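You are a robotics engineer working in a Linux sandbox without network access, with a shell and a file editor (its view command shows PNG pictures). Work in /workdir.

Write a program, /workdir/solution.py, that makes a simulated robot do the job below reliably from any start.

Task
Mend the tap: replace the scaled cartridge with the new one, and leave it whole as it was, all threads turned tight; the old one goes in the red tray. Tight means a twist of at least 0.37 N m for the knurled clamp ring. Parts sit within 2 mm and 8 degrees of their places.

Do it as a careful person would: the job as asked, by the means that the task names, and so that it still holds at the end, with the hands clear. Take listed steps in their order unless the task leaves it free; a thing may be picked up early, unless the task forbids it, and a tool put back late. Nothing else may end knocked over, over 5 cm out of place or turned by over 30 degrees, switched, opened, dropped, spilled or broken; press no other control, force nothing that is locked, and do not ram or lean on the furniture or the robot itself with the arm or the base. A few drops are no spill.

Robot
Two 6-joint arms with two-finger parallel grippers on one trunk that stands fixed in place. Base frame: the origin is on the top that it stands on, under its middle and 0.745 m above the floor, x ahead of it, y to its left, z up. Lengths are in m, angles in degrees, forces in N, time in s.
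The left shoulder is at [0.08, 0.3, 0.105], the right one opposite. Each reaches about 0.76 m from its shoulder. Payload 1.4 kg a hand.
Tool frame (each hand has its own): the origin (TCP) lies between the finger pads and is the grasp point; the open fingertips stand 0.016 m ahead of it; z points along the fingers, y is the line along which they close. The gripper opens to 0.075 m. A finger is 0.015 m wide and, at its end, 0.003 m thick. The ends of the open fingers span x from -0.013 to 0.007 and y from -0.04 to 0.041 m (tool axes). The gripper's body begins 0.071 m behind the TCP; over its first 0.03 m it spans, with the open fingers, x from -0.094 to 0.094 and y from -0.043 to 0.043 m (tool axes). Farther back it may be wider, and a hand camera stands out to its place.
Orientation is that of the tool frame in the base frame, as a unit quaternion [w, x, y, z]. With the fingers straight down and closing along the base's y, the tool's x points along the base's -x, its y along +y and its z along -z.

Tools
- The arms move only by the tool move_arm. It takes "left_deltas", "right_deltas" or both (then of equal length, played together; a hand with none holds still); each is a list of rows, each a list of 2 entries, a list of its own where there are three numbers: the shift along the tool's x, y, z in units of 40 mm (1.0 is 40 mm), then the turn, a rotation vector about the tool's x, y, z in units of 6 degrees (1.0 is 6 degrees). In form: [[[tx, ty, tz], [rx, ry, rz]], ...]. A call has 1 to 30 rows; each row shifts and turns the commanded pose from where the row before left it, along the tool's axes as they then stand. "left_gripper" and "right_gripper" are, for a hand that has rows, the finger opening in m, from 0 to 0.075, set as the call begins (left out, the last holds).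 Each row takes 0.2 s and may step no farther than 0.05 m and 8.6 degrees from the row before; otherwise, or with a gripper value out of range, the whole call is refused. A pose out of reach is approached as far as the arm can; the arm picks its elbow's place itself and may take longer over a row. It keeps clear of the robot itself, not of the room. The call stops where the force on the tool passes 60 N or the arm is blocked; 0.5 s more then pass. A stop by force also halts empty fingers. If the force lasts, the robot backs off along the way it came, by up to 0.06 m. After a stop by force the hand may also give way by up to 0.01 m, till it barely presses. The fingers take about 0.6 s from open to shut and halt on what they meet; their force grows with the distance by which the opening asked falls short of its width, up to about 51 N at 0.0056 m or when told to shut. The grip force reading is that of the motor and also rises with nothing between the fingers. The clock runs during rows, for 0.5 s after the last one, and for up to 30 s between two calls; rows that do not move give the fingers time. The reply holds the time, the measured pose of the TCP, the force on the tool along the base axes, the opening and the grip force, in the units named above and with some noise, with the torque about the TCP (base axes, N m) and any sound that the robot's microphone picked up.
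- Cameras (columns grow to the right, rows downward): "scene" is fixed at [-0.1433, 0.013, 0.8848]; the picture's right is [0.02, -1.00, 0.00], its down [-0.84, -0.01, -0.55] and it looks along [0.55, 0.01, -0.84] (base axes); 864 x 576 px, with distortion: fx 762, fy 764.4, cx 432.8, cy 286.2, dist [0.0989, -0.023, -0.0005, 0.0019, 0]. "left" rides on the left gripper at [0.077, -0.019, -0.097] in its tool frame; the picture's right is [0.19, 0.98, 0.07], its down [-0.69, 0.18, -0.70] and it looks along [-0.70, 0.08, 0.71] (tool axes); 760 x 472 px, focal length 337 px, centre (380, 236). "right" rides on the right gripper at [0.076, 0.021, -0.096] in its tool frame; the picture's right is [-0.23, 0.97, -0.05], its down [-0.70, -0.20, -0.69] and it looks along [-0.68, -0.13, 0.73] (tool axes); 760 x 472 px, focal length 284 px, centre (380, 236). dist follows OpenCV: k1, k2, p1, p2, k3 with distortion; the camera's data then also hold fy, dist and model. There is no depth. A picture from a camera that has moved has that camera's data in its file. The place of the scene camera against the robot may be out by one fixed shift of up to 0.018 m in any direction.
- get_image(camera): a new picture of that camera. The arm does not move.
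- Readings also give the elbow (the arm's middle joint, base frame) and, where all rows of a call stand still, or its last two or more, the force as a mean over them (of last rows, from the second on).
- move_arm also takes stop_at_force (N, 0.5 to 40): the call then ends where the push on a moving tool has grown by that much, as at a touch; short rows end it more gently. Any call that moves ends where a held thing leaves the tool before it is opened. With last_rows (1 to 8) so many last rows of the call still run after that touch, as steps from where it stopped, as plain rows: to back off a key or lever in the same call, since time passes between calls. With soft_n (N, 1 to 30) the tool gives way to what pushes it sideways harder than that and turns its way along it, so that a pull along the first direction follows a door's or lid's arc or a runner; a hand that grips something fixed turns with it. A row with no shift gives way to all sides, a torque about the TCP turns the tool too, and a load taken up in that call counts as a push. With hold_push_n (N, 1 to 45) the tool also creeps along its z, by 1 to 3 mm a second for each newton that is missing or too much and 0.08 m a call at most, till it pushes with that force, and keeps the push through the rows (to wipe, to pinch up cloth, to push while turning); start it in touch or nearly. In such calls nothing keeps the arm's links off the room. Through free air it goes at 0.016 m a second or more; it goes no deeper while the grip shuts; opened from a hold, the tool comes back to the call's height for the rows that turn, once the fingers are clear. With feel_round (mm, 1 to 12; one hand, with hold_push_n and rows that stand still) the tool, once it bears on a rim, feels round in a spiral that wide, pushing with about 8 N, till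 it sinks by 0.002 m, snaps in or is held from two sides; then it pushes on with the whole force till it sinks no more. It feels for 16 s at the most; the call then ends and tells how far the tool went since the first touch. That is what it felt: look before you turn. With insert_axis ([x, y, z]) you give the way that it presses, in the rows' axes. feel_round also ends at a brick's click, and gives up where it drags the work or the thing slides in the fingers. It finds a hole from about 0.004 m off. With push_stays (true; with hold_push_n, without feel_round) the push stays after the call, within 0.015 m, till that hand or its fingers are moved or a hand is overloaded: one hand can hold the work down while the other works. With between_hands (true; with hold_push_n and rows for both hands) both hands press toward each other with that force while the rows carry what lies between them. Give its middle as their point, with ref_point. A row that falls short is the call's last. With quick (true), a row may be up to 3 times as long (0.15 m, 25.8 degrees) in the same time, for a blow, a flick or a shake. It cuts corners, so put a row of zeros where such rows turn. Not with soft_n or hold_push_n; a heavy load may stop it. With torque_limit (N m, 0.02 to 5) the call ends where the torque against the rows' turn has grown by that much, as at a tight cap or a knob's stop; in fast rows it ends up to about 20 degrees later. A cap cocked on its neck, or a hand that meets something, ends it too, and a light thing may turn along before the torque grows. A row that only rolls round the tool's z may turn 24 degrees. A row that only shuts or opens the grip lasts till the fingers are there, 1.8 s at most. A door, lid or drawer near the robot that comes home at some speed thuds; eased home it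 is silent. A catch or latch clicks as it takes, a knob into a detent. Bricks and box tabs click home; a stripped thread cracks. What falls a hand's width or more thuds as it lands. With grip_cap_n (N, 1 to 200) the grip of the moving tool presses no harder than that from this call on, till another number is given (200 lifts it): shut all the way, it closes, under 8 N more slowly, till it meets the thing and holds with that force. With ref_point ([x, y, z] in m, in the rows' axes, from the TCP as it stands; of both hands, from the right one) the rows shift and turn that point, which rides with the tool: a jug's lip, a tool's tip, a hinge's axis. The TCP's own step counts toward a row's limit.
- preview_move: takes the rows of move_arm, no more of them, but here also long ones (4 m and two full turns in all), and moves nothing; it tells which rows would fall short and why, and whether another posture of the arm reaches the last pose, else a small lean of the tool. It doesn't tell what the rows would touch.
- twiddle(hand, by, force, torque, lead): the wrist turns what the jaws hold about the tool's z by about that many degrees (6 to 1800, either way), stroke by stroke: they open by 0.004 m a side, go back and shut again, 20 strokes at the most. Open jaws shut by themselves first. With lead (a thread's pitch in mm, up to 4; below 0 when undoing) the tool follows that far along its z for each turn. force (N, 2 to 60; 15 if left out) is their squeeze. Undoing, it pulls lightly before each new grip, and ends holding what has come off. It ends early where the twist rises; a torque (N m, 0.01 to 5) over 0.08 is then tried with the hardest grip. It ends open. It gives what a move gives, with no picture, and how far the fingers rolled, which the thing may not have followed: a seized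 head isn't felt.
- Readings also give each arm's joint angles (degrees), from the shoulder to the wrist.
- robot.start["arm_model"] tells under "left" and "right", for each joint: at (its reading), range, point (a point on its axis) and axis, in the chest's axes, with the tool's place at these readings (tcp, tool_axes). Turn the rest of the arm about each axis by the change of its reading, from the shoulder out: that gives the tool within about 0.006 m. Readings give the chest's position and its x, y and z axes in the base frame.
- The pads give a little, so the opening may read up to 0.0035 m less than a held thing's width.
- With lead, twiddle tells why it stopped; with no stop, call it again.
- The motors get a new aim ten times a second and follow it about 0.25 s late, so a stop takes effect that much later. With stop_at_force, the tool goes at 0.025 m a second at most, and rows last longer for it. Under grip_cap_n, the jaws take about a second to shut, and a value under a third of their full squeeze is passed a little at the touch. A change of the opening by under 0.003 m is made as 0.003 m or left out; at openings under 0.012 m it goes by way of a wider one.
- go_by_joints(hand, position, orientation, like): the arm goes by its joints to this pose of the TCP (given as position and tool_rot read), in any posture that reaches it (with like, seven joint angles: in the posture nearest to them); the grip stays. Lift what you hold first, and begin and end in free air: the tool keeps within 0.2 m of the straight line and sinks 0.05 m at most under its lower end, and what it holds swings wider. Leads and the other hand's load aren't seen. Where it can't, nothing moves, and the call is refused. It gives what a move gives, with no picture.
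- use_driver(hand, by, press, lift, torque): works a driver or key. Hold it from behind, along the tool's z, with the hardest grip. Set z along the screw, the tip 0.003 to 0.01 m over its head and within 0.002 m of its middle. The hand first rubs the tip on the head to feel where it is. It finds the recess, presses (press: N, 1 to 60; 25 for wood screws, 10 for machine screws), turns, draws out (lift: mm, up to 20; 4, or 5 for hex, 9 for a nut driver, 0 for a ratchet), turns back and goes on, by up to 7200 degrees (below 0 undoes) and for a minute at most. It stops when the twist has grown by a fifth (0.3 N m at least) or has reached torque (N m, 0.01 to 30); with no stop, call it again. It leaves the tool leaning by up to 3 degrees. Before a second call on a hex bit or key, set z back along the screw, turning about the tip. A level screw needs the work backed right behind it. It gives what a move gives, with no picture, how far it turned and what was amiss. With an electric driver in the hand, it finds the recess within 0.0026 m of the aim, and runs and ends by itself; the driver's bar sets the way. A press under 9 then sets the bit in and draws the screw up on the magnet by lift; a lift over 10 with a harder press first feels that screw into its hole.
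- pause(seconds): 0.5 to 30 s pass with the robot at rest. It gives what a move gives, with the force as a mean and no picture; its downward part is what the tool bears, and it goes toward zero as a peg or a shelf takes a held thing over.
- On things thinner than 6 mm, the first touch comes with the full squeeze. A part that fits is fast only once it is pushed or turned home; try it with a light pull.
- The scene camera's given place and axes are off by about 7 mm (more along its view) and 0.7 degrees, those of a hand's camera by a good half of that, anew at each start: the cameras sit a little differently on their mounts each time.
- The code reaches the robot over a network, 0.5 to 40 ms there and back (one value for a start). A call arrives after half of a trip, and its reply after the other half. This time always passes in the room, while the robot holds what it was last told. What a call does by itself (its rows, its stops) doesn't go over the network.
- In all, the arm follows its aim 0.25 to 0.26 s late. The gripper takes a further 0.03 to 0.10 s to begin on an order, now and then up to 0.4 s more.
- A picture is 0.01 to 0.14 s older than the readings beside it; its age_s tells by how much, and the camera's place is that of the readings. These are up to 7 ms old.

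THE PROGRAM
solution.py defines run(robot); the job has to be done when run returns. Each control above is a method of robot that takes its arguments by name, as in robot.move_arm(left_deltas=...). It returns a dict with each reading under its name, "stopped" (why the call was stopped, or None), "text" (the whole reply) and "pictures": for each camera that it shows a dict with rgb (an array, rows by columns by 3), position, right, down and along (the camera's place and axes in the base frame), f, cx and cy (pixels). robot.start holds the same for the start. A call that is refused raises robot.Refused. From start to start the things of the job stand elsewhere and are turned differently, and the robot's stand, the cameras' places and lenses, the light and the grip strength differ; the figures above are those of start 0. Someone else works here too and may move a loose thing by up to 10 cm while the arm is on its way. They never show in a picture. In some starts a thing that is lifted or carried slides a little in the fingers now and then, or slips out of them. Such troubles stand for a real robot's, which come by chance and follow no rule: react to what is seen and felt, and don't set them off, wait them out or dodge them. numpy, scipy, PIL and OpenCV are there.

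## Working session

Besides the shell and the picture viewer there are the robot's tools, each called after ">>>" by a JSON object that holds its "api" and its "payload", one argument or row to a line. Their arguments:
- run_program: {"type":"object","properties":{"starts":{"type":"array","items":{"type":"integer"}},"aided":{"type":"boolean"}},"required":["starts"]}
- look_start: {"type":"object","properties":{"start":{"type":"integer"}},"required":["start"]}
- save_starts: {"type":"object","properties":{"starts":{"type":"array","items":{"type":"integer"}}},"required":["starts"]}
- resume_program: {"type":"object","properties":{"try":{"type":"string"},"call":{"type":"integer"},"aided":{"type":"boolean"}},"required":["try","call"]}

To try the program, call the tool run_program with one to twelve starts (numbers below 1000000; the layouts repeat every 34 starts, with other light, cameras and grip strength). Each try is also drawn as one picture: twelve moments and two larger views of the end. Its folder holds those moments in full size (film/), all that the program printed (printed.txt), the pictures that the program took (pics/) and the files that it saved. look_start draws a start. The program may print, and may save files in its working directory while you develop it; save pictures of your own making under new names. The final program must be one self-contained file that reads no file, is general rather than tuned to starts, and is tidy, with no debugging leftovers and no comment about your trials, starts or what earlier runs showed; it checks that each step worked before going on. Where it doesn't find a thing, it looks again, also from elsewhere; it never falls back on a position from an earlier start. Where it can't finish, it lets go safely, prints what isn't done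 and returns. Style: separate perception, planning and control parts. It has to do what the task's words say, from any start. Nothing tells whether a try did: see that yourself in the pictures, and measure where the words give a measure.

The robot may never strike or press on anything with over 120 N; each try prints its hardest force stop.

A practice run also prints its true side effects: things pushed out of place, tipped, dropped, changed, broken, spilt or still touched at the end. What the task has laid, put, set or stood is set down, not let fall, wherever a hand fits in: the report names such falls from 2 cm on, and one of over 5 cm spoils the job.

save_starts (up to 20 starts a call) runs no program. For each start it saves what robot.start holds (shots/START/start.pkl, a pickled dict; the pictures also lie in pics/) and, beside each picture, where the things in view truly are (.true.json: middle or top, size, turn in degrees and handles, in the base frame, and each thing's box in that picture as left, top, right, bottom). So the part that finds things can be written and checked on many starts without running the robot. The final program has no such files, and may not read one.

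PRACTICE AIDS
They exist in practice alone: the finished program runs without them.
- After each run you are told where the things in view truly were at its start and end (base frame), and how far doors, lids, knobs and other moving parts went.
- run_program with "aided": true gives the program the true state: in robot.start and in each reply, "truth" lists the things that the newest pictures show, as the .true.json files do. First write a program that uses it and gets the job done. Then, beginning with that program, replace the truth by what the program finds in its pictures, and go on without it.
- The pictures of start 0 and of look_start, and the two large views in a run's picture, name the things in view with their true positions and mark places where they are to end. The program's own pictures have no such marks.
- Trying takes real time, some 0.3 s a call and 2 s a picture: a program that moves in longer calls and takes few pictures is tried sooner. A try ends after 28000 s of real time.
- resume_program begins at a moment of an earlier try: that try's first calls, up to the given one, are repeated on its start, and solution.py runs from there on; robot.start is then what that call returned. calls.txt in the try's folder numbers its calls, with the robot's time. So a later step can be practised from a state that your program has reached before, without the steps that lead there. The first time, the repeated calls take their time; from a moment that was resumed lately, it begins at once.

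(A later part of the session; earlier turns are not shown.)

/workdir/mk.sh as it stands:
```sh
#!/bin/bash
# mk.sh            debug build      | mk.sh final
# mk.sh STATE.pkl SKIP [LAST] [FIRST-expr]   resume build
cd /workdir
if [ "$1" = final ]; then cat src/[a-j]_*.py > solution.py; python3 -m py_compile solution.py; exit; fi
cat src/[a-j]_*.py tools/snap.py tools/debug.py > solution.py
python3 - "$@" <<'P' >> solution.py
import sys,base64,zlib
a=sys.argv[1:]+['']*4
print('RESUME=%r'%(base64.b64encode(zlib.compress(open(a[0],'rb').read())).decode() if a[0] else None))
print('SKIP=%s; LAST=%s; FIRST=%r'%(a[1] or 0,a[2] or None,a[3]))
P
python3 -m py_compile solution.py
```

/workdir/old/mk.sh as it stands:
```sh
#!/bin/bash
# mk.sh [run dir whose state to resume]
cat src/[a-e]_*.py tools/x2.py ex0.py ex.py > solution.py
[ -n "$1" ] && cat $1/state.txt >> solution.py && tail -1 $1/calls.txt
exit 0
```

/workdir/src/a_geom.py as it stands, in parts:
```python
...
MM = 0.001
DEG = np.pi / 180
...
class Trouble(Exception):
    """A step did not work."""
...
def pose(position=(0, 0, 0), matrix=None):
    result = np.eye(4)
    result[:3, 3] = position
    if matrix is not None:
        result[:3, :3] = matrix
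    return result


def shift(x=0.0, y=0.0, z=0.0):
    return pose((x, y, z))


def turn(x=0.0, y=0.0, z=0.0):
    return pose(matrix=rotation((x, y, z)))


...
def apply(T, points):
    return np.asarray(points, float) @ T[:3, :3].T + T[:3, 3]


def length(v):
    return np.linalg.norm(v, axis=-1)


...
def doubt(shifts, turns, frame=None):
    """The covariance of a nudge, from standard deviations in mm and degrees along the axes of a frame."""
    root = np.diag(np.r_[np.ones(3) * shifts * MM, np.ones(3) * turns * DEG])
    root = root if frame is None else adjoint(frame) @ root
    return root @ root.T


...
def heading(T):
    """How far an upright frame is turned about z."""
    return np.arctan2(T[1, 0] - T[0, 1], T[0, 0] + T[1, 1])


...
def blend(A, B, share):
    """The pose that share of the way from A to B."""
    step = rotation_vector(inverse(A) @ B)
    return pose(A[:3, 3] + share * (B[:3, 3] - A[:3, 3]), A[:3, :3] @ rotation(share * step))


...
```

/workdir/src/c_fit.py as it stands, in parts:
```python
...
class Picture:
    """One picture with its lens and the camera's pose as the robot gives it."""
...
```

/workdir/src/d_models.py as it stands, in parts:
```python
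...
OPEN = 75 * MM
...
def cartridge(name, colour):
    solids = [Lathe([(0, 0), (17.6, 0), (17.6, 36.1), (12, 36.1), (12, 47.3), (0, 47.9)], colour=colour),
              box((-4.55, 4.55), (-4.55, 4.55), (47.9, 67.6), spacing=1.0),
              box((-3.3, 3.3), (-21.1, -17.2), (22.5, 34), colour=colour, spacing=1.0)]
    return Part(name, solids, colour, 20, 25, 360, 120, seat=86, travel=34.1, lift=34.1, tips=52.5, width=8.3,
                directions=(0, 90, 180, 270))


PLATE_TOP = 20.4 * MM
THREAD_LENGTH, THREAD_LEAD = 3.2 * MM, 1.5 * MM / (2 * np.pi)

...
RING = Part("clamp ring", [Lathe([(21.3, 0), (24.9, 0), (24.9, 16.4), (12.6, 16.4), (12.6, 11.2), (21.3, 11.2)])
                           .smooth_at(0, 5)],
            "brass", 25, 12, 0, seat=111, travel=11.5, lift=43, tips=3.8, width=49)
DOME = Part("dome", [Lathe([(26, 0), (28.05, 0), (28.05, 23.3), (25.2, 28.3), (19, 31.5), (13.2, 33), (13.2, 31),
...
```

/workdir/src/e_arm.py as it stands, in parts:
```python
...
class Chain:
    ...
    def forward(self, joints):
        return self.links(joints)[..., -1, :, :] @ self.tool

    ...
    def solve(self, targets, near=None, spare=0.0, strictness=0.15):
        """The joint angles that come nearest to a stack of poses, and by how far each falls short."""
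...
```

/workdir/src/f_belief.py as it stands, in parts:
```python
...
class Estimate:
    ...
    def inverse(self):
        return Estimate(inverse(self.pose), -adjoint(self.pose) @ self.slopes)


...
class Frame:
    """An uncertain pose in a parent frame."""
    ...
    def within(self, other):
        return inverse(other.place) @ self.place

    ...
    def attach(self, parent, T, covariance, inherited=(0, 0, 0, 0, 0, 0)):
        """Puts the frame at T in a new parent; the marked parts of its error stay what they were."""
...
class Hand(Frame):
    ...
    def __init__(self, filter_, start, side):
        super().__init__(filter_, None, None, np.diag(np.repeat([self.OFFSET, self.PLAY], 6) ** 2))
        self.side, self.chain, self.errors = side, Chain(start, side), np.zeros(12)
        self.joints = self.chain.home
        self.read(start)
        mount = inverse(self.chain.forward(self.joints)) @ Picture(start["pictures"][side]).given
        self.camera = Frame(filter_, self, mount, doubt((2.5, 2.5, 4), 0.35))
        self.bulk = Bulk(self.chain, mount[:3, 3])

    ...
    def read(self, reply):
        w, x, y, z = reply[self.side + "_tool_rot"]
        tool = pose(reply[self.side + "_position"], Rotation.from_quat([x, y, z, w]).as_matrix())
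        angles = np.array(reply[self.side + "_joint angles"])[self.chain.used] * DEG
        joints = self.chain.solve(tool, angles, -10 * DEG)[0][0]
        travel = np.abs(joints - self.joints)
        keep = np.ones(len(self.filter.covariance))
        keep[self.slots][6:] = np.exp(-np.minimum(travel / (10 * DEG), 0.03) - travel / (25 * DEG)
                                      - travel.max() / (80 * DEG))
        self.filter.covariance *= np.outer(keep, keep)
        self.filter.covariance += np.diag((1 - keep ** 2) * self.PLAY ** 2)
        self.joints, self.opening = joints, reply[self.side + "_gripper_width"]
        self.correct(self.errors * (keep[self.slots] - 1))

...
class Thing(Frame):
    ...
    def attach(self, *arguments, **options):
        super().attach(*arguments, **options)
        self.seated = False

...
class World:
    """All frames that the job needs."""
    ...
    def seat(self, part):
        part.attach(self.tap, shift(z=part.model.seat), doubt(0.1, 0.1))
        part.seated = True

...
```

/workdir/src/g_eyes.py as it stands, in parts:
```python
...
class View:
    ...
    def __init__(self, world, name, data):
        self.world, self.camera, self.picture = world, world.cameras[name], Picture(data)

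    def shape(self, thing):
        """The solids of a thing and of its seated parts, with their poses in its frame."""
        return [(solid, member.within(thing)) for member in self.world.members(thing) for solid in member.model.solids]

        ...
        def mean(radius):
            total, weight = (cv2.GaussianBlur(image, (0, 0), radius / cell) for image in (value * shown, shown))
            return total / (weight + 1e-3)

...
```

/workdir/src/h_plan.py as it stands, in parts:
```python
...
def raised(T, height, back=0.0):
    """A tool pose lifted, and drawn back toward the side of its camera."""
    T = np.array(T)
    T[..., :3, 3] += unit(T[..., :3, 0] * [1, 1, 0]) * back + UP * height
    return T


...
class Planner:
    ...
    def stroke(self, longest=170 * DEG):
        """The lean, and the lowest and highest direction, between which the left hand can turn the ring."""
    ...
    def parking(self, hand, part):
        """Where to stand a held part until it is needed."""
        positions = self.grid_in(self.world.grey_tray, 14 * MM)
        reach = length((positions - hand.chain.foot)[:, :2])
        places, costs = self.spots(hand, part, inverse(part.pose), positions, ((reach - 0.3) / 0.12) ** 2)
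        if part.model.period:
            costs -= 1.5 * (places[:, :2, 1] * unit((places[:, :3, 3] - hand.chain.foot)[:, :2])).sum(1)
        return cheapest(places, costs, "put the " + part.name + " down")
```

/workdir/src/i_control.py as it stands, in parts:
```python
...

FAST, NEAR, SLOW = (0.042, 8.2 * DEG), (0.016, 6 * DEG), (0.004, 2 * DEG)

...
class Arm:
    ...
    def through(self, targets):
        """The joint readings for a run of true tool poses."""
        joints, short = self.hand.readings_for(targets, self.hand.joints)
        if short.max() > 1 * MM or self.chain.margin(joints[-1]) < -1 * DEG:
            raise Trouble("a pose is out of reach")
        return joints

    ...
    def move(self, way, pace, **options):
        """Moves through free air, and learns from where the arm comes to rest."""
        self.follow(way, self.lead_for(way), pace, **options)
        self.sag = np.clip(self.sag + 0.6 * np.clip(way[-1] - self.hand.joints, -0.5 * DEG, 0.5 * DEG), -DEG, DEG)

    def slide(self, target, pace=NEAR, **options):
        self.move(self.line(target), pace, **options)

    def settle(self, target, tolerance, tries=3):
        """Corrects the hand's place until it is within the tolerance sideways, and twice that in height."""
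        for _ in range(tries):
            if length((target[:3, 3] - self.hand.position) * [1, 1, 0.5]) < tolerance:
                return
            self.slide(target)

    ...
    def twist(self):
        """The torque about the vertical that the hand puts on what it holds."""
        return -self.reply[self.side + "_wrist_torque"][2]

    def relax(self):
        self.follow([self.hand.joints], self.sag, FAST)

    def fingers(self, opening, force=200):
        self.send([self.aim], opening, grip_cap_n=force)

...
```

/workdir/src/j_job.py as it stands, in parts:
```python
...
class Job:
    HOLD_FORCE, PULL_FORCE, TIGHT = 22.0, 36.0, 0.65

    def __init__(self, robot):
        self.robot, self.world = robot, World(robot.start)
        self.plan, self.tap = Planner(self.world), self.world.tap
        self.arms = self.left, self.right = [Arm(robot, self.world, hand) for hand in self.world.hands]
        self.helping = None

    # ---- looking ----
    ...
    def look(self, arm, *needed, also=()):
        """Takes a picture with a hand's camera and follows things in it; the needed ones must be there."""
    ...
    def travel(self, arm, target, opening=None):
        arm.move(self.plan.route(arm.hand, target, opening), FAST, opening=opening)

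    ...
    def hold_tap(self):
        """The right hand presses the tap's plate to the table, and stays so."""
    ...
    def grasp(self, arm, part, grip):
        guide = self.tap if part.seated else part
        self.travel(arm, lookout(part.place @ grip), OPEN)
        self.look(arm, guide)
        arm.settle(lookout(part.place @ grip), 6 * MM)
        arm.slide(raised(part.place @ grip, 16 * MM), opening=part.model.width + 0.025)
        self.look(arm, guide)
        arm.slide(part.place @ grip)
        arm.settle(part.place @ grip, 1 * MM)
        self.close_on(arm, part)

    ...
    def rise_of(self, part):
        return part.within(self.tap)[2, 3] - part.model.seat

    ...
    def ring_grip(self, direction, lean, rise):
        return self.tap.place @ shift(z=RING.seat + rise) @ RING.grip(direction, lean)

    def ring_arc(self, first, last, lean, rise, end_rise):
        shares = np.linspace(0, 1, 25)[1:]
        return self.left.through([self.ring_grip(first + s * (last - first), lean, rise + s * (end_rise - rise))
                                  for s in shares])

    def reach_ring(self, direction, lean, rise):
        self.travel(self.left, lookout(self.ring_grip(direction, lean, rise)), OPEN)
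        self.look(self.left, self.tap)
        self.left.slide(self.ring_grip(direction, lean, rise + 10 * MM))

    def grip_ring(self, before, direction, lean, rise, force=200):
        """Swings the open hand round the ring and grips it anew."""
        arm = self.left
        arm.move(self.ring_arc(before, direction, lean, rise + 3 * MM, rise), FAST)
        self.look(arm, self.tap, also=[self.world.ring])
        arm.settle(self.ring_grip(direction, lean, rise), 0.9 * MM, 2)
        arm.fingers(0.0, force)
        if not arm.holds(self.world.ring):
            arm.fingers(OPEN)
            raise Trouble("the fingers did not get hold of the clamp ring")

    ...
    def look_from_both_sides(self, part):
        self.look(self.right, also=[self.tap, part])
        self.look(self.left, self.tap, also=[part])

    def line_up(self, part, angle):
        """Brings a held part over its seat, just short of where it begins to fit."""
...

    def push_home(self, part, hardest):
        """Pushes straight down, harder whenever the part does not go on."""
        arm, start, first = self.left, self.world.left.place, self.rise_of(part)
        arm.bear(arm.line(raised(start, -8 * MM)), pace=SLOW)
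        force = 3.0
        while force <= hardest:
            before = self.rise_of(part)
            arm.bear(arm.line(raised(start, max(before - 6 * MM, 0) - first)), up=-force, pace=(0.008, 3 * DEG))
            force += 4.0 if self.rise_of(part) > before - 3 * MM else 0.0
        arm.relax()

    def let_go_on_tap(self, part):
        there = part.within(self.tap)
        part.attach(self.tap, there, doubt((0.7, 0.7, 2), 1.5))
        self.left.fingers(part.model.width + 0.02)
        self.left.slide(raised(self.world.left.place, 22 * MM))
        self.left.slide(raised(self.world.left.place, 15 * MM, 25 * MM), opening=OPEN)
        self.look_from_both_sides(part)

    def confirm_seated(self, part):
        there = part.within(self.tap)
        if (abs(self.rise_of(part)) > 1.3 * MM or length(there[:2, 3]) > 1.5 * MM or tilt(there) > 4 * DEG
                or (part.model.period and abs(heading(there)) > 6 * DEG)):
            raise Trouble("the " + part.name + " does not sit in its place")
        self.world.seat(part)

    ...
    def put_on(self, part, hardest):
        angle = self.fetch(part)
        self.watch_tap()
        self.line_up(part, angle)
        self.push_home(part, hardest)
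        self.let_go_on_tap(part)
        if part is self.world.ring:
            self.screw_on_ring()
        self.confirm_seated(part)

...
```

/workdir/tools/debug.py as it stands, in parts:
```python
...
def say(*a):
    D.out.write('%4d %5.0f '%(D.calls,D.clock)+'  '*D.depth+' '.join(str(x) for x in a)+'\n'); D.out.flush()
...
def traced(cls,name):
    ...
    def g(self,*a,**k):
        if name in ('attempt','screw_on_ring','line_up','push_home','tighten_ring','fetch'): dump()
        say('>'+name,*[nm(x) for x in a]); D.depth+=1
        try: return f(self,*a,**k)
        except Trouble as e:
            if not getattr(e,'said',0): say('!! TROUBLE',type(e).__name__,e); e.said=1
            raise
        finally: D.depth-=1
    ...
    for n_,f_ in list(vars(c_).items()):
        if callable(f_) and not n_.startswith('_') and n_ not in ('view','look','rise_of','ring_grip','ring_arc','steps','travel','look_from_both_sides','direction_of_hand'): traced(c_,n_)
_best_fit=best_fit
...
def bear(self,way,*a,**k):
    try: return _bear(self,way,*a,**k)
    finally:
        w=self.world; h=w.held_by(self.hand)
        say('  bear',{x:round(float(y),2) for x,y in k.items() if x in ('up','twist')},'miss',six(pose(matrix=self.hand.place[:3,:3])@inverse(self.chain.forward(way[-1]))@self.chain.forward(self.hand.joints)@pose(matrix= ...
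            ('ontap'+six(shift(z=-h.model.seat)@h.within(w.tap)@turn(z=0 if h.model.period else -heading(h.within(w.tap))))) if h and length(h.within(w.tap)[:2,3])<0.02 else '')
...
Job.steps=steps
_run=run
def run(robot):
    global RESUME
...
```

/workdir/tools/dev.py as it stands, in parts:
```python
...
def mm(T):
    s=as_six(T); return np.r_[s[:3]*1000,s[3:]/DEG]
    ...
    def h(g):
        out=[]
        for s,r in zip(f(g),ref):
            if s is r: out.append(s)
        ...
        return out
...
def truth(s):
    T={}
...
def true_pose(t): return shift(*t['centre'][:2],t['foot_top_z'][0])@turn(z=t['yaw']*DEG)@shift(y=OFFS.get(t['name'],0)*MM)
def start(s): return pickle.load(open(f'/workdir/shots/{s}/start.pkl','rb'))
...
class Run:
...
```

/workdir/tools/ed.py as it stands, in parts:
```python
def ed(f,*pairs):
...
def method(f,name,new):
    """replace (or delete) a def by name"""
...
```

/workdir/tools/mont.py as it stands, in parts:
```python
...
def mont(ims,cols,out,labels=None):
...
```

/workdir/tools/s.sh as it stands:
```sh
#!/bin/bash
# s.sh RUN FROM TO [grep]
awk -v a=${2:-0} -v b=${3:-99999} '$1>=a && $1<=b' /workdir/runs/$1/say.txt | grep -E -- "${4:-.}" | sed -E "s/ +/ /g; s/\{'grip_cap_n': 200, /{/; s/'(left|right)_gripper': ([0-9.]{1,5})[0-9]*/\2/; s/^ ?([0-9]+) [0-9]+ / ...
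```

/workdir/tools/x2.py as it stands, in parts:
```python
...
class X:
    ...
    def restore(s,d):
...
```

```bash
cd /workdir && cat > /tmp/a.py <<'E'
exec(open('/workdir/tools/dev.py').read())
for n in ('018_start2','018_start3'):
  r=Run(n); w0=World(r.start)
  for side in ('left','right'):
    D=[]
    for c,l in r.looks.items():
        if l['cam']!=side: continue
        restore(r.w,l['state']); h=getattr(r.w,side); p=l['pic']
        G=pose(p['position'],Rotation.from_matrix(np.array([p['right'],p['down'],p['along']]).T).as_matrix())
        D.append(mm(inverse(h.chain.forward(h.joints))@G@inverse(getattr(w0,side).camera.pose)))
    D=np.array(D); print(n,side,len(D),'mean',D.mean(0),'sd',D.std(0),'max',np.abs(D).max(0))
print(r.start['left_tool_rot'],r.start['left_position'],p['position'],p['right'],p['age_s'])
E
python3 /tmp/a.py
```

```text
018_start2 left 61 mean [-0.18  0.    0.01  0.09  0.    0.03] sd [0.23 0.21 0.18 0.06 0.07 0.06] max [1.32 0.74 0.73 0.24 0.28 0.17]
018_start2 right 20 mean [-0.02  0.15 -0.35 -0.1  -0.05  0.07] sd [0.13 0.16 0.14 0.02 0.05 0.03] max [0.27 0.32 0.56 0.14 0.15 0.12]
018_start3 left 57 mean [ 0.23 -0.24  0.07  0.01  0.04  0.01] sd [0.24 0.22 0.17 0.05 0.06 0.05] max [1.33 0.77 0.54 0.14 0.21 0.13]
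018_start3 right 15 mean [-0.07 -0.06 -0.27 -0.04  0.06 -0.03] sd [0.09 0.22 0.11 0.04 0.07 0.03] max [0.38 0.52 0.37 0.1  0.11 0.08]
[-0.008, 0.0, 1.0, -0.003] [0.3963, 0.2962, 0.1169] [0.3  0.02 0.09] [0.26 0.65 0.71] 0.053
```

```bash
cd /workdir && cat > /tmp/a.py <<'E'
exec(open('/workdir/tools/dev.py').read())
A=[]
for s in range(34):
    T=truth(s)
    if 'mixer leaflet' not in T or 'grey spares tray' not in T: print(s,list(T)); continue
    L=true_pose(T['mixer leaflet']); row=[]
    for n in ('spare basin mixer','grey spares tray','red tray'):
        X=inverse(L)@true_pose(T[n]); row+=[*X[:2,3]*1000,heading(X)/DEG]
    X=apply(inverse(L),T['orange t-shirt']['centre']) if 'orange t-shirt' in T else np.zeros(3)*np.nan
    G=inverse(L)@true_pose(T['grey spares tray']); c=apply(G,[(a*.1,b*.12,0) for a in(-1,1) for b in (-1,1)])[:,1].max()*1000
    A.append(row+[*X[:2]*1000,heading(L)/DEG,c,*np.array(T['mixer leaflet']['size'])*1000])
A=np.array(A); np.set_printoptions(precision=0); print(np.nanmin(A,0));print(np.nanmean(A,0));print(np.nanmax(A,0))
print(set(n for s in range(40) for n in truth(s)))
mont([cv2.resize(cv2.imread(f'shots/{s}/pics/000_scene.png'),None,fx=.45,fy=.45,interpolation=cv2.INTER_AREA) for s in range(1,21)],5,'view/a.png',list(range(1,21)))
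E
python3 /tmp/a.py
```

```text
[  86. -345.  -31. -146. -288.  -17.  302. -279.  -53.  313.  -51. -134. -163.  420.  193.  265.]
[ 168. -256.    2.  -63. -259.   -1.  364. -237.    4.  368.  -15.  -98. -130.  420.  193.  265.]
[ 257. -180.   39.   43. -233.   24.  473. -198.   35.  439.   11.  -81. -112.  420.  193.  265.]
{'dome cover', 'scaled cartridge', 'spare basin mixer', 'lever plug', 'red tray', 'new cartridge', 'mixer leaflet', 'mixer lever', 'orange t-shirt', 'grey spares tray'}
```

View /workdir/view/a.png

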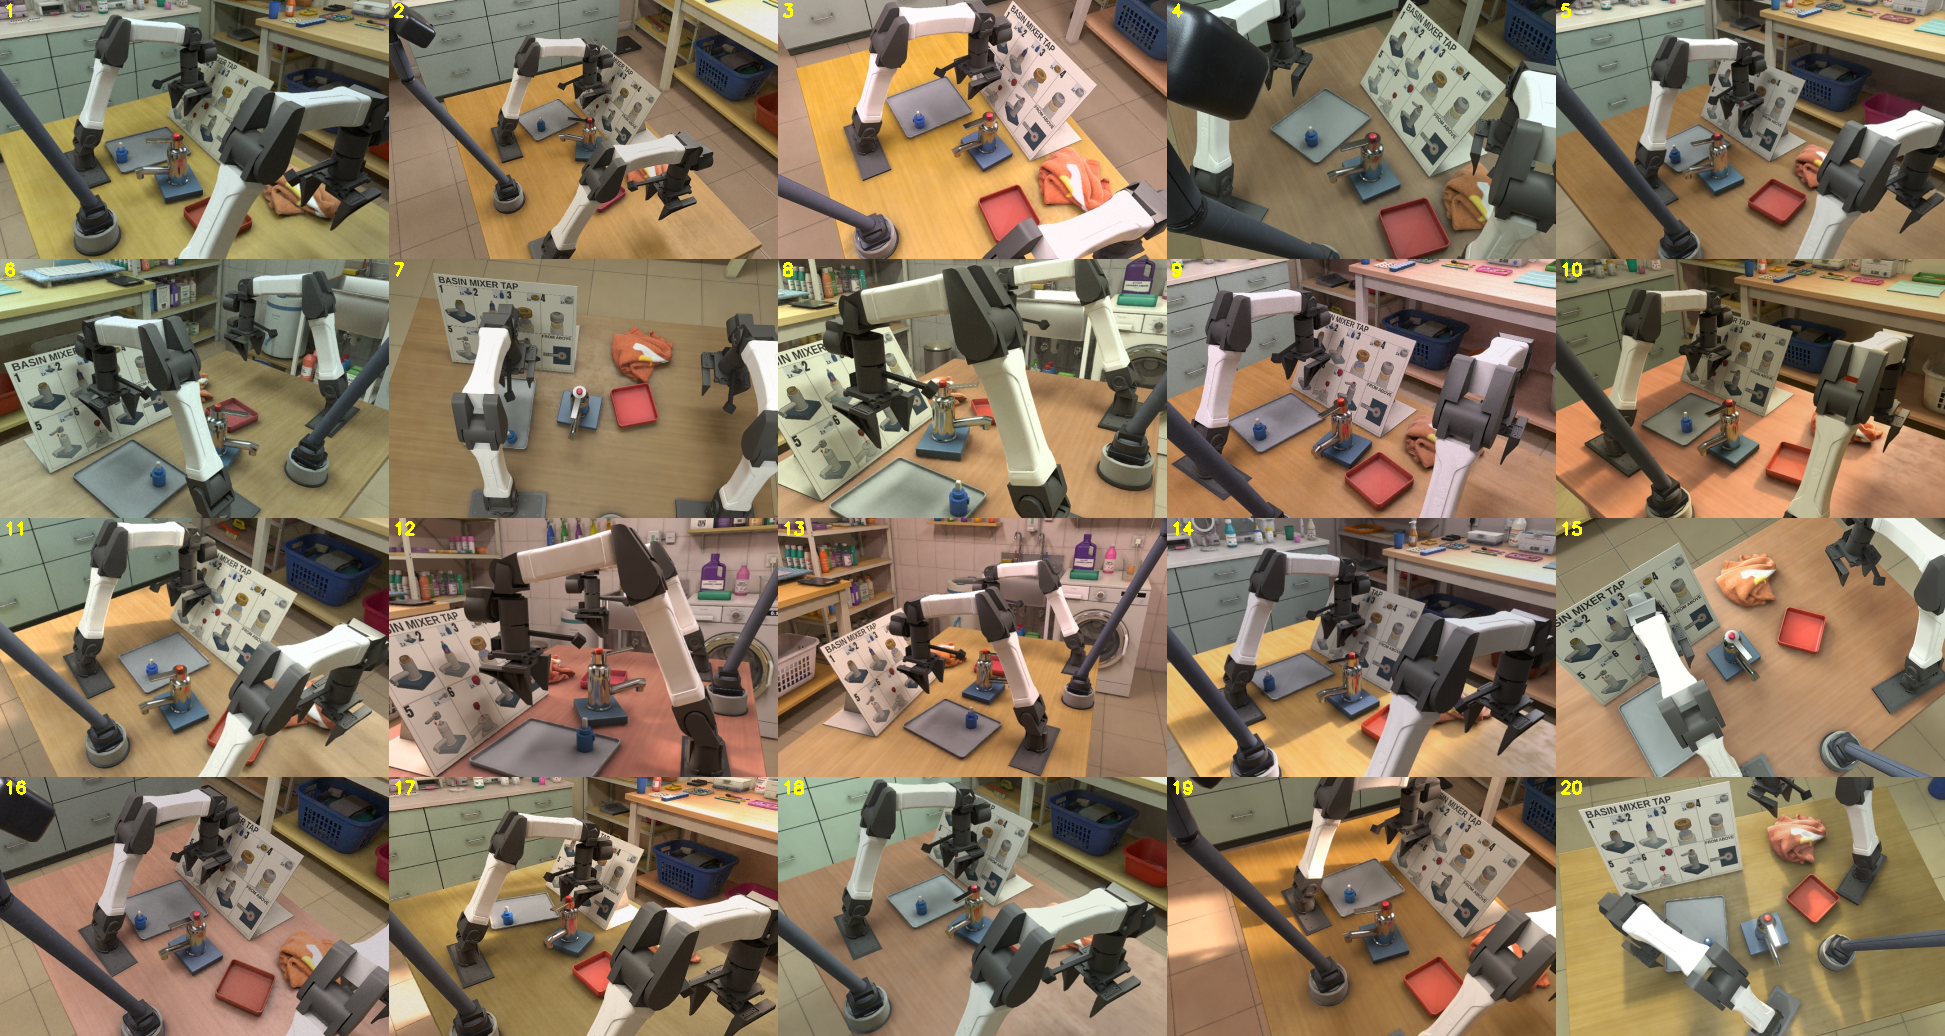

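```bash
cd /workdir && for r in 018_start3 018_start5 018_start0; do n=$(grep unscrew_ring runs/$r/say.txt | awk '{print $1}'); tools/s.sh $r $n $((n+52)) 'ring True.*ontap|up.: 2.5' | sed -E 's/.*ontap/ontap/' | paste -sd' ' | cut -c1-900; echo; done; tools/s.sh 018_start3 262 322 'l (1[5-9]|2[0-9]) .*w(49|50)|bear' | cut -c1-100 | tail -14; python3 - <<'E'
exec(open('/workdir/tools/dev.py').read())
r=Run('018_start3')
print([t for t in r.looks[321]['truth'] if 'ring' in t['name']])
print([t for c in sorted(r.looks)[:24] for t in r.looks[c]['truth'] if 'ring' in t['name']][0])
E
```

```text
ontap[-0.1 0.1 -1.1 0.1 0.1 0.0] TRUE[0 0 -1 0 0 0] ontap[-0.1 0.1 -0.5 0.1 0.1 0.0] TRUE[0 0 0 0 0 159] ontap[0 0.1 0.3 0.1 0.1 0.0] TRUE[0 0 1 0 0 -43] 76 bear {'up': 2.5} miss [-0.1 0.4 -4.6 0.2 0.2 0.0]  ontap[-0.1 0 0.9 0 0.1 0.0] TRUE[0 0 1 0 0 116] 84 bear {'up': 2.5} miss [-0.6 0.2 -4.2 0 0.1 0.3]  ontap[0 0 1.6 0 0.1 -0.0] TRUE[0 0 2 0 0 -85] 91 bear {'up': 2.5} miss [-0.5 -0.2 -4.7 0.2 0.1 0.2]  ontap[0 0 2.2 0 0.2 0.0] TRUE[0 0 3 0 0 75] 98 bear {'up': 2.5} miss [-0.3 -0.2 -4.5 0.2 0.4 -0.1]  ontap[0 0.1 2.8 0 0.1 -0.0] TRUE[0 0 3 -0 -0 -126]

ontap[-0.2 0.2 -1.0 0.2 0.2 0.0] TRUE[0 0 0 -0 -0 -113] ontap[-0.2 0.1 -0.4 0.1 0.4 0.0] TRUE[0 0 1 0 0 59] ontap[-0.2 0.1 0.6 0.2 0.3 0.0] TRUE[0 0 2 -0 -0 -131] 78 bear {'up': 2.5} miss [0.0 -0.1 -4.6 0 0.2 0.7]  ontap[-0.2 0.1 1.4 0.2 0.4 -0.0] TRUE[0 0 3 0 0 40] 87 bear {'up': 2.5} miss [0.3 -0.2 -4.6 -0.2 0.1 0.7]  ontap[-0.1 0 2.1 0.2 0.4 0.0] TRUE[0 0 3 -0 -0 -148] 95 bear {'up': 2.5} miss [0.3 -0.5 1.4 -0.1 0 -0.2]  ontap[1.0 -1.6 55.8 0.3 -0.1 0.0] TRUE[0 -1 56 0 0 -63]

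ontap[-0.1 0.1 -0.4 0 0.2 -0.0] TRUE[-0 -0 0 0 0 -52] ontap[-0.1 0 0.3 0.1 0.1 -0.0] TRUE[-0 -0 1 0 0 117] ontap[-0.1 0 1.1 0 0.2 0.0] TRUE[-0 -0 1 0 0 -74] 80 bear {'up': 2.5} miss [-0.9 -0.3 -4.2 0 0.0 -0.1]  ontap[-0.1 0 1.9 0 0.2 -0.0] TRUE[-0 -0 2 0 0 96] 87 bear {'up': 2.5} miss [-0.6 -0.2 -4.0 0.2 0.1 -0.1]  ontap[-0.1 0 2.7 0 0.2 0.0] TRUE[-0 -0 3 -0 -0 -96] 94 bear {'up': 2.5} miss [-0.4 -0.5 1.2 -0.1 -0.1 -0.0]  ontap[0.0 -1.4 54.0 0 0.3 0.0] TRUE[-0 -2 54 0 0 -11]

284 l 21 [391.7 126.7 122.6] w49.6 g11 F [1 -1 2] Tz0.06 
284 bear {'up': -2.0} miss [0 -1.0 -0.8 0 0.2 0.9] 
291 bear {'up': -2.0} miss [-0.2 -0.5 -0.2 0.1 0 0.2] 
292 l 21 [392.3 128.1 123.1] w49.7 g12 F [-2 0 1] Tz0.06 
292 bear {'up': -2.0} miss [0.5 0.1 0.5 0 0 1.0] 
298 bear {'up': -2.0} miss [0.1 0.4 -0.3 0 0 -0.0] 
299 l 21 [392.2 128.5 119.6] w49.8 g11 F [-6 1 -0] Tz0.09 
299 bear {'up': -2.0} miss [0.7 0.9 -2.7 0.5 -0.1 0.7] 
307 bear {'up': -2.0} miss [-0.1 -0.2 -0.2 0 0.0 0.0] 
308 l 21 [392.2 128.2 121.3] w49.8 g11 F [0 -0 0] Tz0.03 
308 bear {'up': -2.0} miss [0.6 0.2 -1.0 0.6 -0.1 0.4] 
316 bear {'up': -2.0} miss [0.2 -0.1 -0.2 -0.1 -0.1 0.1] 
317 l 21 [393.7 131.5 119.4] w49.6 g10 F [2 -2 2] Tz0.23 
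317 bear {'up': -2.0} miss [1.5 3.4 -3.0 0.8 0.5 1.3] 
[{'name': 'knurled clamp ring', 'centre': [0.392, 0.129, 0.111], 'size': [0.049, 0.049, 0.016], 'yaw': -131.0, 'tilt': 0, 'foot_top_z': [0.103, 0.119]}]
{'name': 'knurled clamp ring', 'centre': [0.392, 0.129, 0.111], 'size': [0.049, 0.049, 0.016], 'yaw': -84.0, 'tilt': 0, 'foot_top_z': [0.103, 0.119]}
```

```bash
cd /workdir && python3 - <<'E'
exec(open('tools/ed.py').read())
ed('d','tips=52.5','tips=55.5','3.2 * MM, 1.5','4.5 * MM, 1.5','seat=111, travel=11.5, lift=43, tips=3.8','seat=110, travel=12.3, lift=44, tips=4.5')
ed('f','''        self.camera = Frame(filter_, self, mount, doubt((2.5, 2.5, 4), 0.35))
''','''        self.camera, self.given_mount = Frame(filter_, self, mount, doubt((2.5, 2.5, 4), 0.35)), mount
''','''        tool = pose(reply[self.side + "_position"], Rotation.from_quat([x, y, z, w]).as_matrix())
        angles = np.array(reply[self.side + "_joint angles"])[self.chain.used] * DEG
        joints = self.chain.solve(tool, angles, -10 * DEG)[0][0]
''','''        self.opening = reply[self.side + "_gripper_width"]
        self.note(pose(reply[self.side + "_position"], Rotation.from_quat([x, y, z, w]).as_matrix()),
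                  np.array(reply[self.side + "_joint angles"])[self.chain.used] * DEG)

    def note(self, tool, angles):
        """Takes in a new reading of the tool's pose. The farther a joint has gone, the less is known of its play."""
        joints = self.chain.solve(tool, angles, -10 * DEG)[0][0]
''','''        self.joints, self.opening = joints, reply[self.side + "_gripper_width"]
''','''        self.joints = joints
''')
ed('g','''        self.world, self.camera, self.picture = world, world.cameras[name], Picture(data)
''','''        self.world, self.camera, self.picture = world, world.cameras[name], Picture(data)
        hand = self.camera.parent
        if hand:
            hand.note(self.picture.given @ inverse(hand.given_mount), hand.joints)
''')
ed('i','''self.sag + 0.6 * np.clip(way[-1] - self.hand.joints, -0.5 * DEG, 0.5 * DEG), -DEG, DEG)''','''self.sag + 0.3 * np.clip(way[-1] - self.hand.joints, -0.5 * DEG, 0.5 * DEG), -DEG, DEG)''','tries=3','tries=2')
ed('j','arm.settle(part.place @ grip, 1 * MM)','arm.settle(part.place @ grip, 1.5 * MM)','0.9 * MM, 2)','1.5 * MM)',
'''        self.look(self.right, also=[self.tap, part])
        self.look(self.left, self.tap, also=[part])
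''','''        self.look(self.left, self.tap, also=[part])
        self.look(self.right, also=[self.tap, part])
''','TIGHT = 22.0, 36.0, 0.65','TIGHT = 22.0, 36.0, 0.6')
method('j','line_up','''
    def over_seat(self, part, angle, rise, aside=np.eye(4)):
        """The tool's pose with a held part so far above its seat."""
        return self.tap.place @ shift(z=part.model.seat + rise) @ turn(z=angle) @ aside @ inverse(part.pose)

    def line_up(self, part, angle):
        """Brings a held part over its seat, just short of where it begins to fit."""
        arm, model = self.left, part.model
        self.travel(arm, self.over_seat(part, angle, model.lift + 14 * MM))
        self.look_from_both_sides(part)
        arm.settle(self.over_seat(part, angle, model.lift + 10 * MM), 4 * MM)
        for _ in range(3):
            arm.slide(self.over_seat(part, angle, model.travel + 4 * MM))
            self.look_from_both_sides(part)
            if length(part.within(self.tap)[:2, 3]) < 2 * MM:
                break
        arm.settle(self.over_seat(part, angle, model.travel + 3 * MM), 0.6 * MM)

    def start_on(self, part, angle):
        """Lowers a part until it has begun to fit. If it lands on a rim, it is tipped and drawn over the rim."""
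        arm, rim = self.left, part.model.travel
        arm.bear(arm.line(self.over_seat(part, angle, rim - 3 * MM, TEST_OFFSET())), up=-2.5, pace=SLOW)
        tip = (-5 if part is self.world.new else 5) * DEG
        for side in np.array([45, 225, 135]) * DEG:
            if self.rise_of(part) < rim - 2.2 * MM:
                return

            def tipped(rise, offset, share):
                return self.over_seat(part, angle, rim + rise * MM,
                                      turn(z=side) @ shift(offset * MM) @ turn(y=share * tip) @ turn(z=-side))

            arm.move(arm.line(tipped(4, 0, 0), tipped(4, 3, 1)), SLOW)
            arm.bear(arm.line(tipped(-1, 3, 1)), up=-3.0, pace=SLOW)
            arm.bear(arm.line(tipped(-1, -4, 1), tipped(-2, -3.5, 0), tipped(-3, 0, 0)), up=-3.0, pace=CREEP)
''')
method('j','push_home','''
    def push_home(self, part, hardest):
        """Pushes straight down, harder whenever the part does not go on."""
        arm, start, first, force = self.left, self.world.left.place, self.rise_of(part), 4.0
        while force <= hardest:
            before = self.rise_of(part)
            arm.bear(arm.line(raised(start, max(before - 5 * MM, 0) - first)), up=-force, pace=(0.008, 3 * DEG))
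            force += 4.0 if self.rise_of(part) > before - 3 * MM else 0.0
        arm.relax()
''')
method('j','screw_on_ring','''
    def tighten_ring(self, before, direction, lean):
        """Twists the ring with the hardest grip, a little more each time. Tells whether it stood the twist."""
        arm, twists = self.left, []
        self.grip_ring(before, direction, lean, 0)
        for step in np.arange(1, 11) * 2.2 * DEG:
            arm.bear(arm.line(self.ring_grip(direction - step, lean, 0)))
            twists.append(-arm.twist())
            if twists[-1] > self.TIGHT or (len(twists) > 3 and max(twists) < 0.15):
                break
        arm.relax()
        arm.fingers(RING.width + 0.018)
        return max(twists) > 0.75 * self.TIGHT

    def screw_on_ring(self):
        """Runs the ring down with a grip so light that it slips when the ring is home, then tightens it."""
        arm, ring = self.left, self.world.ring
        self.hold_tap()
        lean, low, high = self.plan.stroke()
        direction, rise = (low + high) / 2, min(self.rise_of(ring), THREAD_LENGTH)
        self.reach_ring(direction, lean, rise)
        for _ in range(int(6 * 2 * np.pi / (high - low))):
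            self.grip_ring(direction, high, lean, rise, 16)
            after = max(rise - (high - low) * THREAD_LEAD, 0)
            arm.bear([arm.hand.joints], up=-1.0)
            arm.bear(self.ring_arc(high, low, lean, rise, after), pace=FAST)
            direction, rise, snug = low, after, arm.twist() < -0.17
            arm.fingers(RING.width + 0.018)
            ring.attach(self.tap, shift(z=RING.seat + rise), doubt((0.2, 0.2, 1), 0.3))
            if snug or not rise:
                direction = (low + high) / 2
                if self.tighten_ring(low, direction, lean):
                    return self.back_off(ring)
        raise Trouble("the clamp ring does not get tight")
''')
method('j','let_go_on_tap','''
    def let_go_on_tap(self, part):
        part.attach(self.tap, part.within(self.tap), doubt((0.7, 0.7, 2), 1.5))
        self.left.fingers(part.model.width + 0.02)
        self.back_off(part)

    def back_off(self, part):
        self.left.slide(raised(self.world.left.place, 22 * MM))
        self.left.slide(raised(self.world.left.place, 15 * MM, 25 * MM), opening=OPEN)
        self.look_from_both_sides(part)
''')
ed('j','''        self.push_home(part, hardest)
''','''        self.start_on(part, angle)
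        self.push_home(part, hardest)
''','abs(self.rise_of(part)) > 1.3 * MM','self.rise_of(part) > 1.3 * MM')
ed('i','FAST, NEAR, SLOW = (0.042, 8.2 * DEG), (0.016, 6 * DEG), (0.004, 2 * DEG)','FAST, NEAR, SLOW, CREEP = (0.042, 8.2 * DEG), (0.016, 6 * DEG), (0.004, 2 * DEG), (0.001, 1 * DEG)')
method('i','line','''
    def line(self, *targets):
        """The joint readings along straight lines from where the tool is through the targets."""
        return self.through([blend(A, B, share) for A, B in zip((self.hand.place, *targets), targets)
                             for share in np.linspace(0.1, 1, 10)])
''')
ed('tools/debug.py',"'rise_of',","'rise_of','over_seat',","'push_home',","'start_on',",'_run=run\n','''RNG=np.random.default_rng(1)
def TEST_OFFSET():
    a=RNG.uniform(0,7); say('test offset',round(a/DEG)); return shift(2*MM*np.cos(a),2*MM*np.sin(a))
_run=run
''')
ed('h','((reach - 0.3) / 0.12) ** 2','((reach - 0.27) / 0.08) ** 2')
E
./mk.sh
```

```text
(no output)
```

>>> {"api": "run_program", "payload": {
  "starts": [0,2,3,5],
  "aided": true
}}

```text
start 0: the program ran to its end; ended at 59 s after 41 calls; force stops 0; side effects: none; picture: runs/019_start0/film.png
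truly, at the start (base frame, m): spare basin mixer middle [0.307, 0.074, 0.055], turned -125.0 degrees; new cartridge middle [0.359, 0.284, 0.033], turned -17.0 degrees; dome cover middle [0.333, 0.056, 0.115], turned -125.0 degrees; mixer lever middle [0.306, 0.075, 0.152], turned -125.0 degrees; lever plug middle [0.333, 0.056, 0.162], turned -125.0 degrees; red tray top [0.148, -0.054, -0.001], turned -131.0 degrees; grey spares tray middle [0.431, 0.299, 0.001], turned -123.0 degrees; orange t-shirt middle [0.337, -0.19, 0.017], its own corners (two of the hem, then the upper outer ends) [[0.39, -0.205, -0.002], [0.33, -0.192, -0.004], [0.352, -0.121, -0.004], [0.296, -0.306, -0.004]], the middle of its top edge [0.279, -0.187, -0.003], 22% lying open; mixer leaflet middle [0.59, 0.073, 0.127], turned -128.0 degrees; red tray middle [0.148, -0.054, 0.009], turned -131.0 degrees
truly, at the end (base frame, m): spare basin mixer middle [0.307, 0.074, 0.055], turned -125.0 degrees; new cartridge middle [0.359, 0.285, 0.033], turned -17.0 degrees; knurled clamp ring middle [0.333, 0.056, 0.114], turned -177.0 degrees; dome cover middle [0.333, 0.056, 0.115], turned -125.0 degrees; mixer lever middle [0.374, 0.348, 0.009], turned -61.0 degrees; lever plug middle [0.397, 0.362, 0.03], turned -61.0 degrees; scaled cartridge middle [0.332, 0.057, 0.115], turned -125.0 degrees; red tray top [0.148, -0.054, -0.001], turned -131.0 degrees; grey spares tray middle [0.431, 0.299, 0.001], turned -123.0 degrees; orange t-shirt middle [0.337, -0.19, 0.017], its own corners (two of the hem, then the upper outer ends) [[0.39, -0.205, -0.002], [0.33, -0.192, -0.004], [0.352, -0.121, -0.004], [0.296, -0.306, -0.004]], the middle of its top edge [0.28, -0.187, -0.003], 22% lying open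; mixer leaflet middle [0.595, 0.08, 0.127], turned -129.0 degrees; red tray middle [0.148, -0.054, 0.009], turned -131.0 degrees
Stopped: the lever is not where it was
Not done: take off the lever; take off the dome; unscrew the clamp ring; pull out the old cartridge; put the old cartridge in the red tray; fit the new cartridge; screw the clamp ring tight; put on the dome; put on the lever

start 2: the program ran to its end; ended at 406 s after 266 calls; force stops 0; side effects: none; picture: runs/019_start2/film.png
truly, at the start (base frame, m): spare basin mixer middle [0.334, 0.132, 0.051], turned -115.0 degrees; new cartridge middle [0.219, 0.317, 0.029], turned -60.0 degrees; dome cover middle [0.363, 0.118, 0.111], turned -115.0 degrees; mixer lever middle [0.333, 0.133, 0.148], turned -115.0 degrees; lever plug middle [0.363, 0.118, 0.158], turned -115.0 degrees; mixer leaflet middle [0.544, 0.254, 0.123], turned -84.0 degrees; grey spares tray middle [0.271, 0.372, -0.003], turned -77.0 degrees; red tray middle [0.316, -0.099, 0.005], turned -74.0 degrees; orange t-shirt middle [0.534, -0.066, 0.013], its own corners (two of the hem, then the upper outer ends) [[0.583, -0.041, -0.006], [0.53, -0.072, -0.008], [0.498, -0.006, -0.008], [0.583, -0.179, -0.008]], the middle of its top edge [0.49, -0.103, -0.007], 22% lying open
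truly, at the end (base frame, m): spare basin mixer middle [0.334, 0.134, 0.051], turned -115.0 degrees; new cartridge middle [0.362, 0.121, 0.111], turned -115.0 degrees; knurled clamp ring middle [0.364, 0.121, 0.109], turned -15.0 degrees; dome cover middle [0.347, 0.348, 0.011], turned -118.0 degrees; mixer lever middle [0.272, 0.388, 0.012], turned -80.0 degrees; lever plug middle [0.305, 0.393, 0.021], turned -80.0 degrees; grey spares tray middle [0.271, 0.372, -0.003], turned -77.0 degrees; mixer leaflet middle [0.544, 0.254, 0.123], turned -84.0 degrees; red tray middle [0.316, -0.099, 0.005], turned -74.0 degrees; orange t-shirt middle [0.534, -0.066, 0.013], its own corners (two of the hem, then the upper outer ends) [[0.583, -0.041, -0.006], [0.53, -0.072, -0.008], [0.498, -0.006, -0.008], [0.583, -0.179, -0.008]], the middle of its top edge [0.49, -0.103, -0.007], 22% lying open
Stopped: stopped in row 16 (left hand): the held thing left the tool; the commanded pose is now the measured one
Not done: screw the clamp ring tight; put on the dome; put on the lever

start 3: the program ran to its end; ended at 283 s after 195 calls; force stops 0; side effects: none; picture: runs/019_start3/film.png
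truly, at the start (base frame, m): spare basin mixer middle [0.36, 0.126, 0.053], turned -84.0 degrees; new cartridge middle [0.24, 0.309, 0.031], turned -108.0 degrees; dome cover middle [0.392, 0.129, 0.114], turned -84.0 degrees; mixer lever middle [0.359, 0.126, 0.15], turned -84.0 degrees; lever plug middle [0.392, 0.129, 0.16], turned -84.0 degrees; red tray top [0.342, -0.089, -0.003], turned -94.0 degrees; grey spares tray middle [0.301, 0.375, -0.001], turned -87.0 degrees; mixer leaflet middle [0.589, 0.242, 0.126], turned -90.0 degrees; red tray middle [0.342, -0.089, 0.007], turned -94.0 degrees; orange t-shirt middle [0.559, -0.079, 0.015], its own corners (two of the hem, then the upper outer ends) [[0.61, -0.057, -0.004], [0.555, -0.085, -0.005], [0.528, -0.016, -0.006], [0.6, -0.195, -0.005]], the middle of its top edge [0.513, -0.113, -0.005], 22% lying open
truly, at the end (base frame, m): spare basin mixer middle [0.36, 0.126, 0.053], turned -84.0 degrees; new cartridge middle [0.39, 0.129, 0.113], turned -84.0 degrees; knurled clamp ring middle [0.363, 0.422, 0.005], turned -64.0 degrees; dome cover middle [0.356, 0.354, 0.014], turned -80.0 degrees; mixer lever middle [0.267, 0.389, 0.014], turned -60.0 degrees; lever plug middle [0.295, 0.405, 0.024], turned -60.0 degrees; scaled cartridge middle [0.339, -0.086, 0.031], turned -141.0 degrees; red tray top [0.342, -0.089, -0.003], turned -94.0 degrees; grey spares tray middle [0.301, 0.38, -0.001], turned -87.0 degrees; mixer leaflet middle [0.589, 0.242, 0.126], turned -90.0 degrees; red tray middle [0.342, -0.089, 0.007], turned -94.0 degrees; orange t-shirt middle [0.559, -0.079, 0.015], its own corners (two of the hem, then the upper outer ends) [[0.61, -0.057, -0.004], [0.555, -0.085, -0.005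], [0.528, -0.016, -0.006], [0.6, -0.195, -0.005]], the middle of its top edge [0.513, -0.113, -0.005], 22% lying open
Stopped: the new cartridge does not sit in its place
Not done: fit the new cartridge; screw the clamp ring tight; put on the dome; put on the lever

start 5: the program ran to its end; ended at 277 s after 202 calls; force stops 0; side effects: none; picture: runs/019_start5/film.png
truly, at the start (base frame, m): spare basin mixer middle [0.219, 0.19, 0.054], turned -95.0 degrees; new cartridge middle [0.185, 0.355, 0.032], turned -102.0 degrees; dome cover middle [0.251, 0.187, 0.115], turned -95.0 degrees; mixer lever middle [0.218, 0.19, 0.151], turned -95.0 degrees; lever plug middle [0.251, 0.187, 0.161], turned -95.0 degrees; red tray top [0.315, -0.016, -0.002], turned -78.0 degrees; mixer leaflet middle [0.526, 0.36, 0.127], turned -89.0 degrees; grey spares tray middle [0.27, 0.4, 0.0], turned -85.0 degrees; red tray middle [0.315, -0.016, 0.008], turned -78.0 degrees; orange t-shirt middle [0.543, 0.004, 0.016], its own corners (two of the hem, then the upper outer ends) [[0.591, 0.031, -0.003], [0.54, -0.002, -0.004], [0.506, 0.063, -0.005], [0.596, -0.107, -0.004]], the middle of its top edge [0.501, -0.034, -0.004], 22% lying open
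truly, at the end (base frame, m): spare basin mixer middle [0.219, 0.19, 0.054], turned -95.0 degrees; new cartridge middle [0.25, 0.188, 0.115], turned -95.0 degrees; knurled clamp ring middle [0.193, 0.458, 0.006], turned -39.0 degrees; dome cover middle [0.327, 0.366, 0.015], turned -120.0 degrees; mixer lever middle [0.26, 0.413, 0.015], turned -80.0 degrees; lever plug middle [0.293, 0.419, 0.025], turned -80.0 degrees; grey spares tray middle [0.273, 0.407, 0.0], turned -85.0 degrees; mixer leaflet middle [0.526, 0.36, 0.127], turned -89.0 degrees
Stopped: the fingers did not get hold of the clamp ring
Not done: screw the clamp ring tight; put on the dome; put on the lever
```

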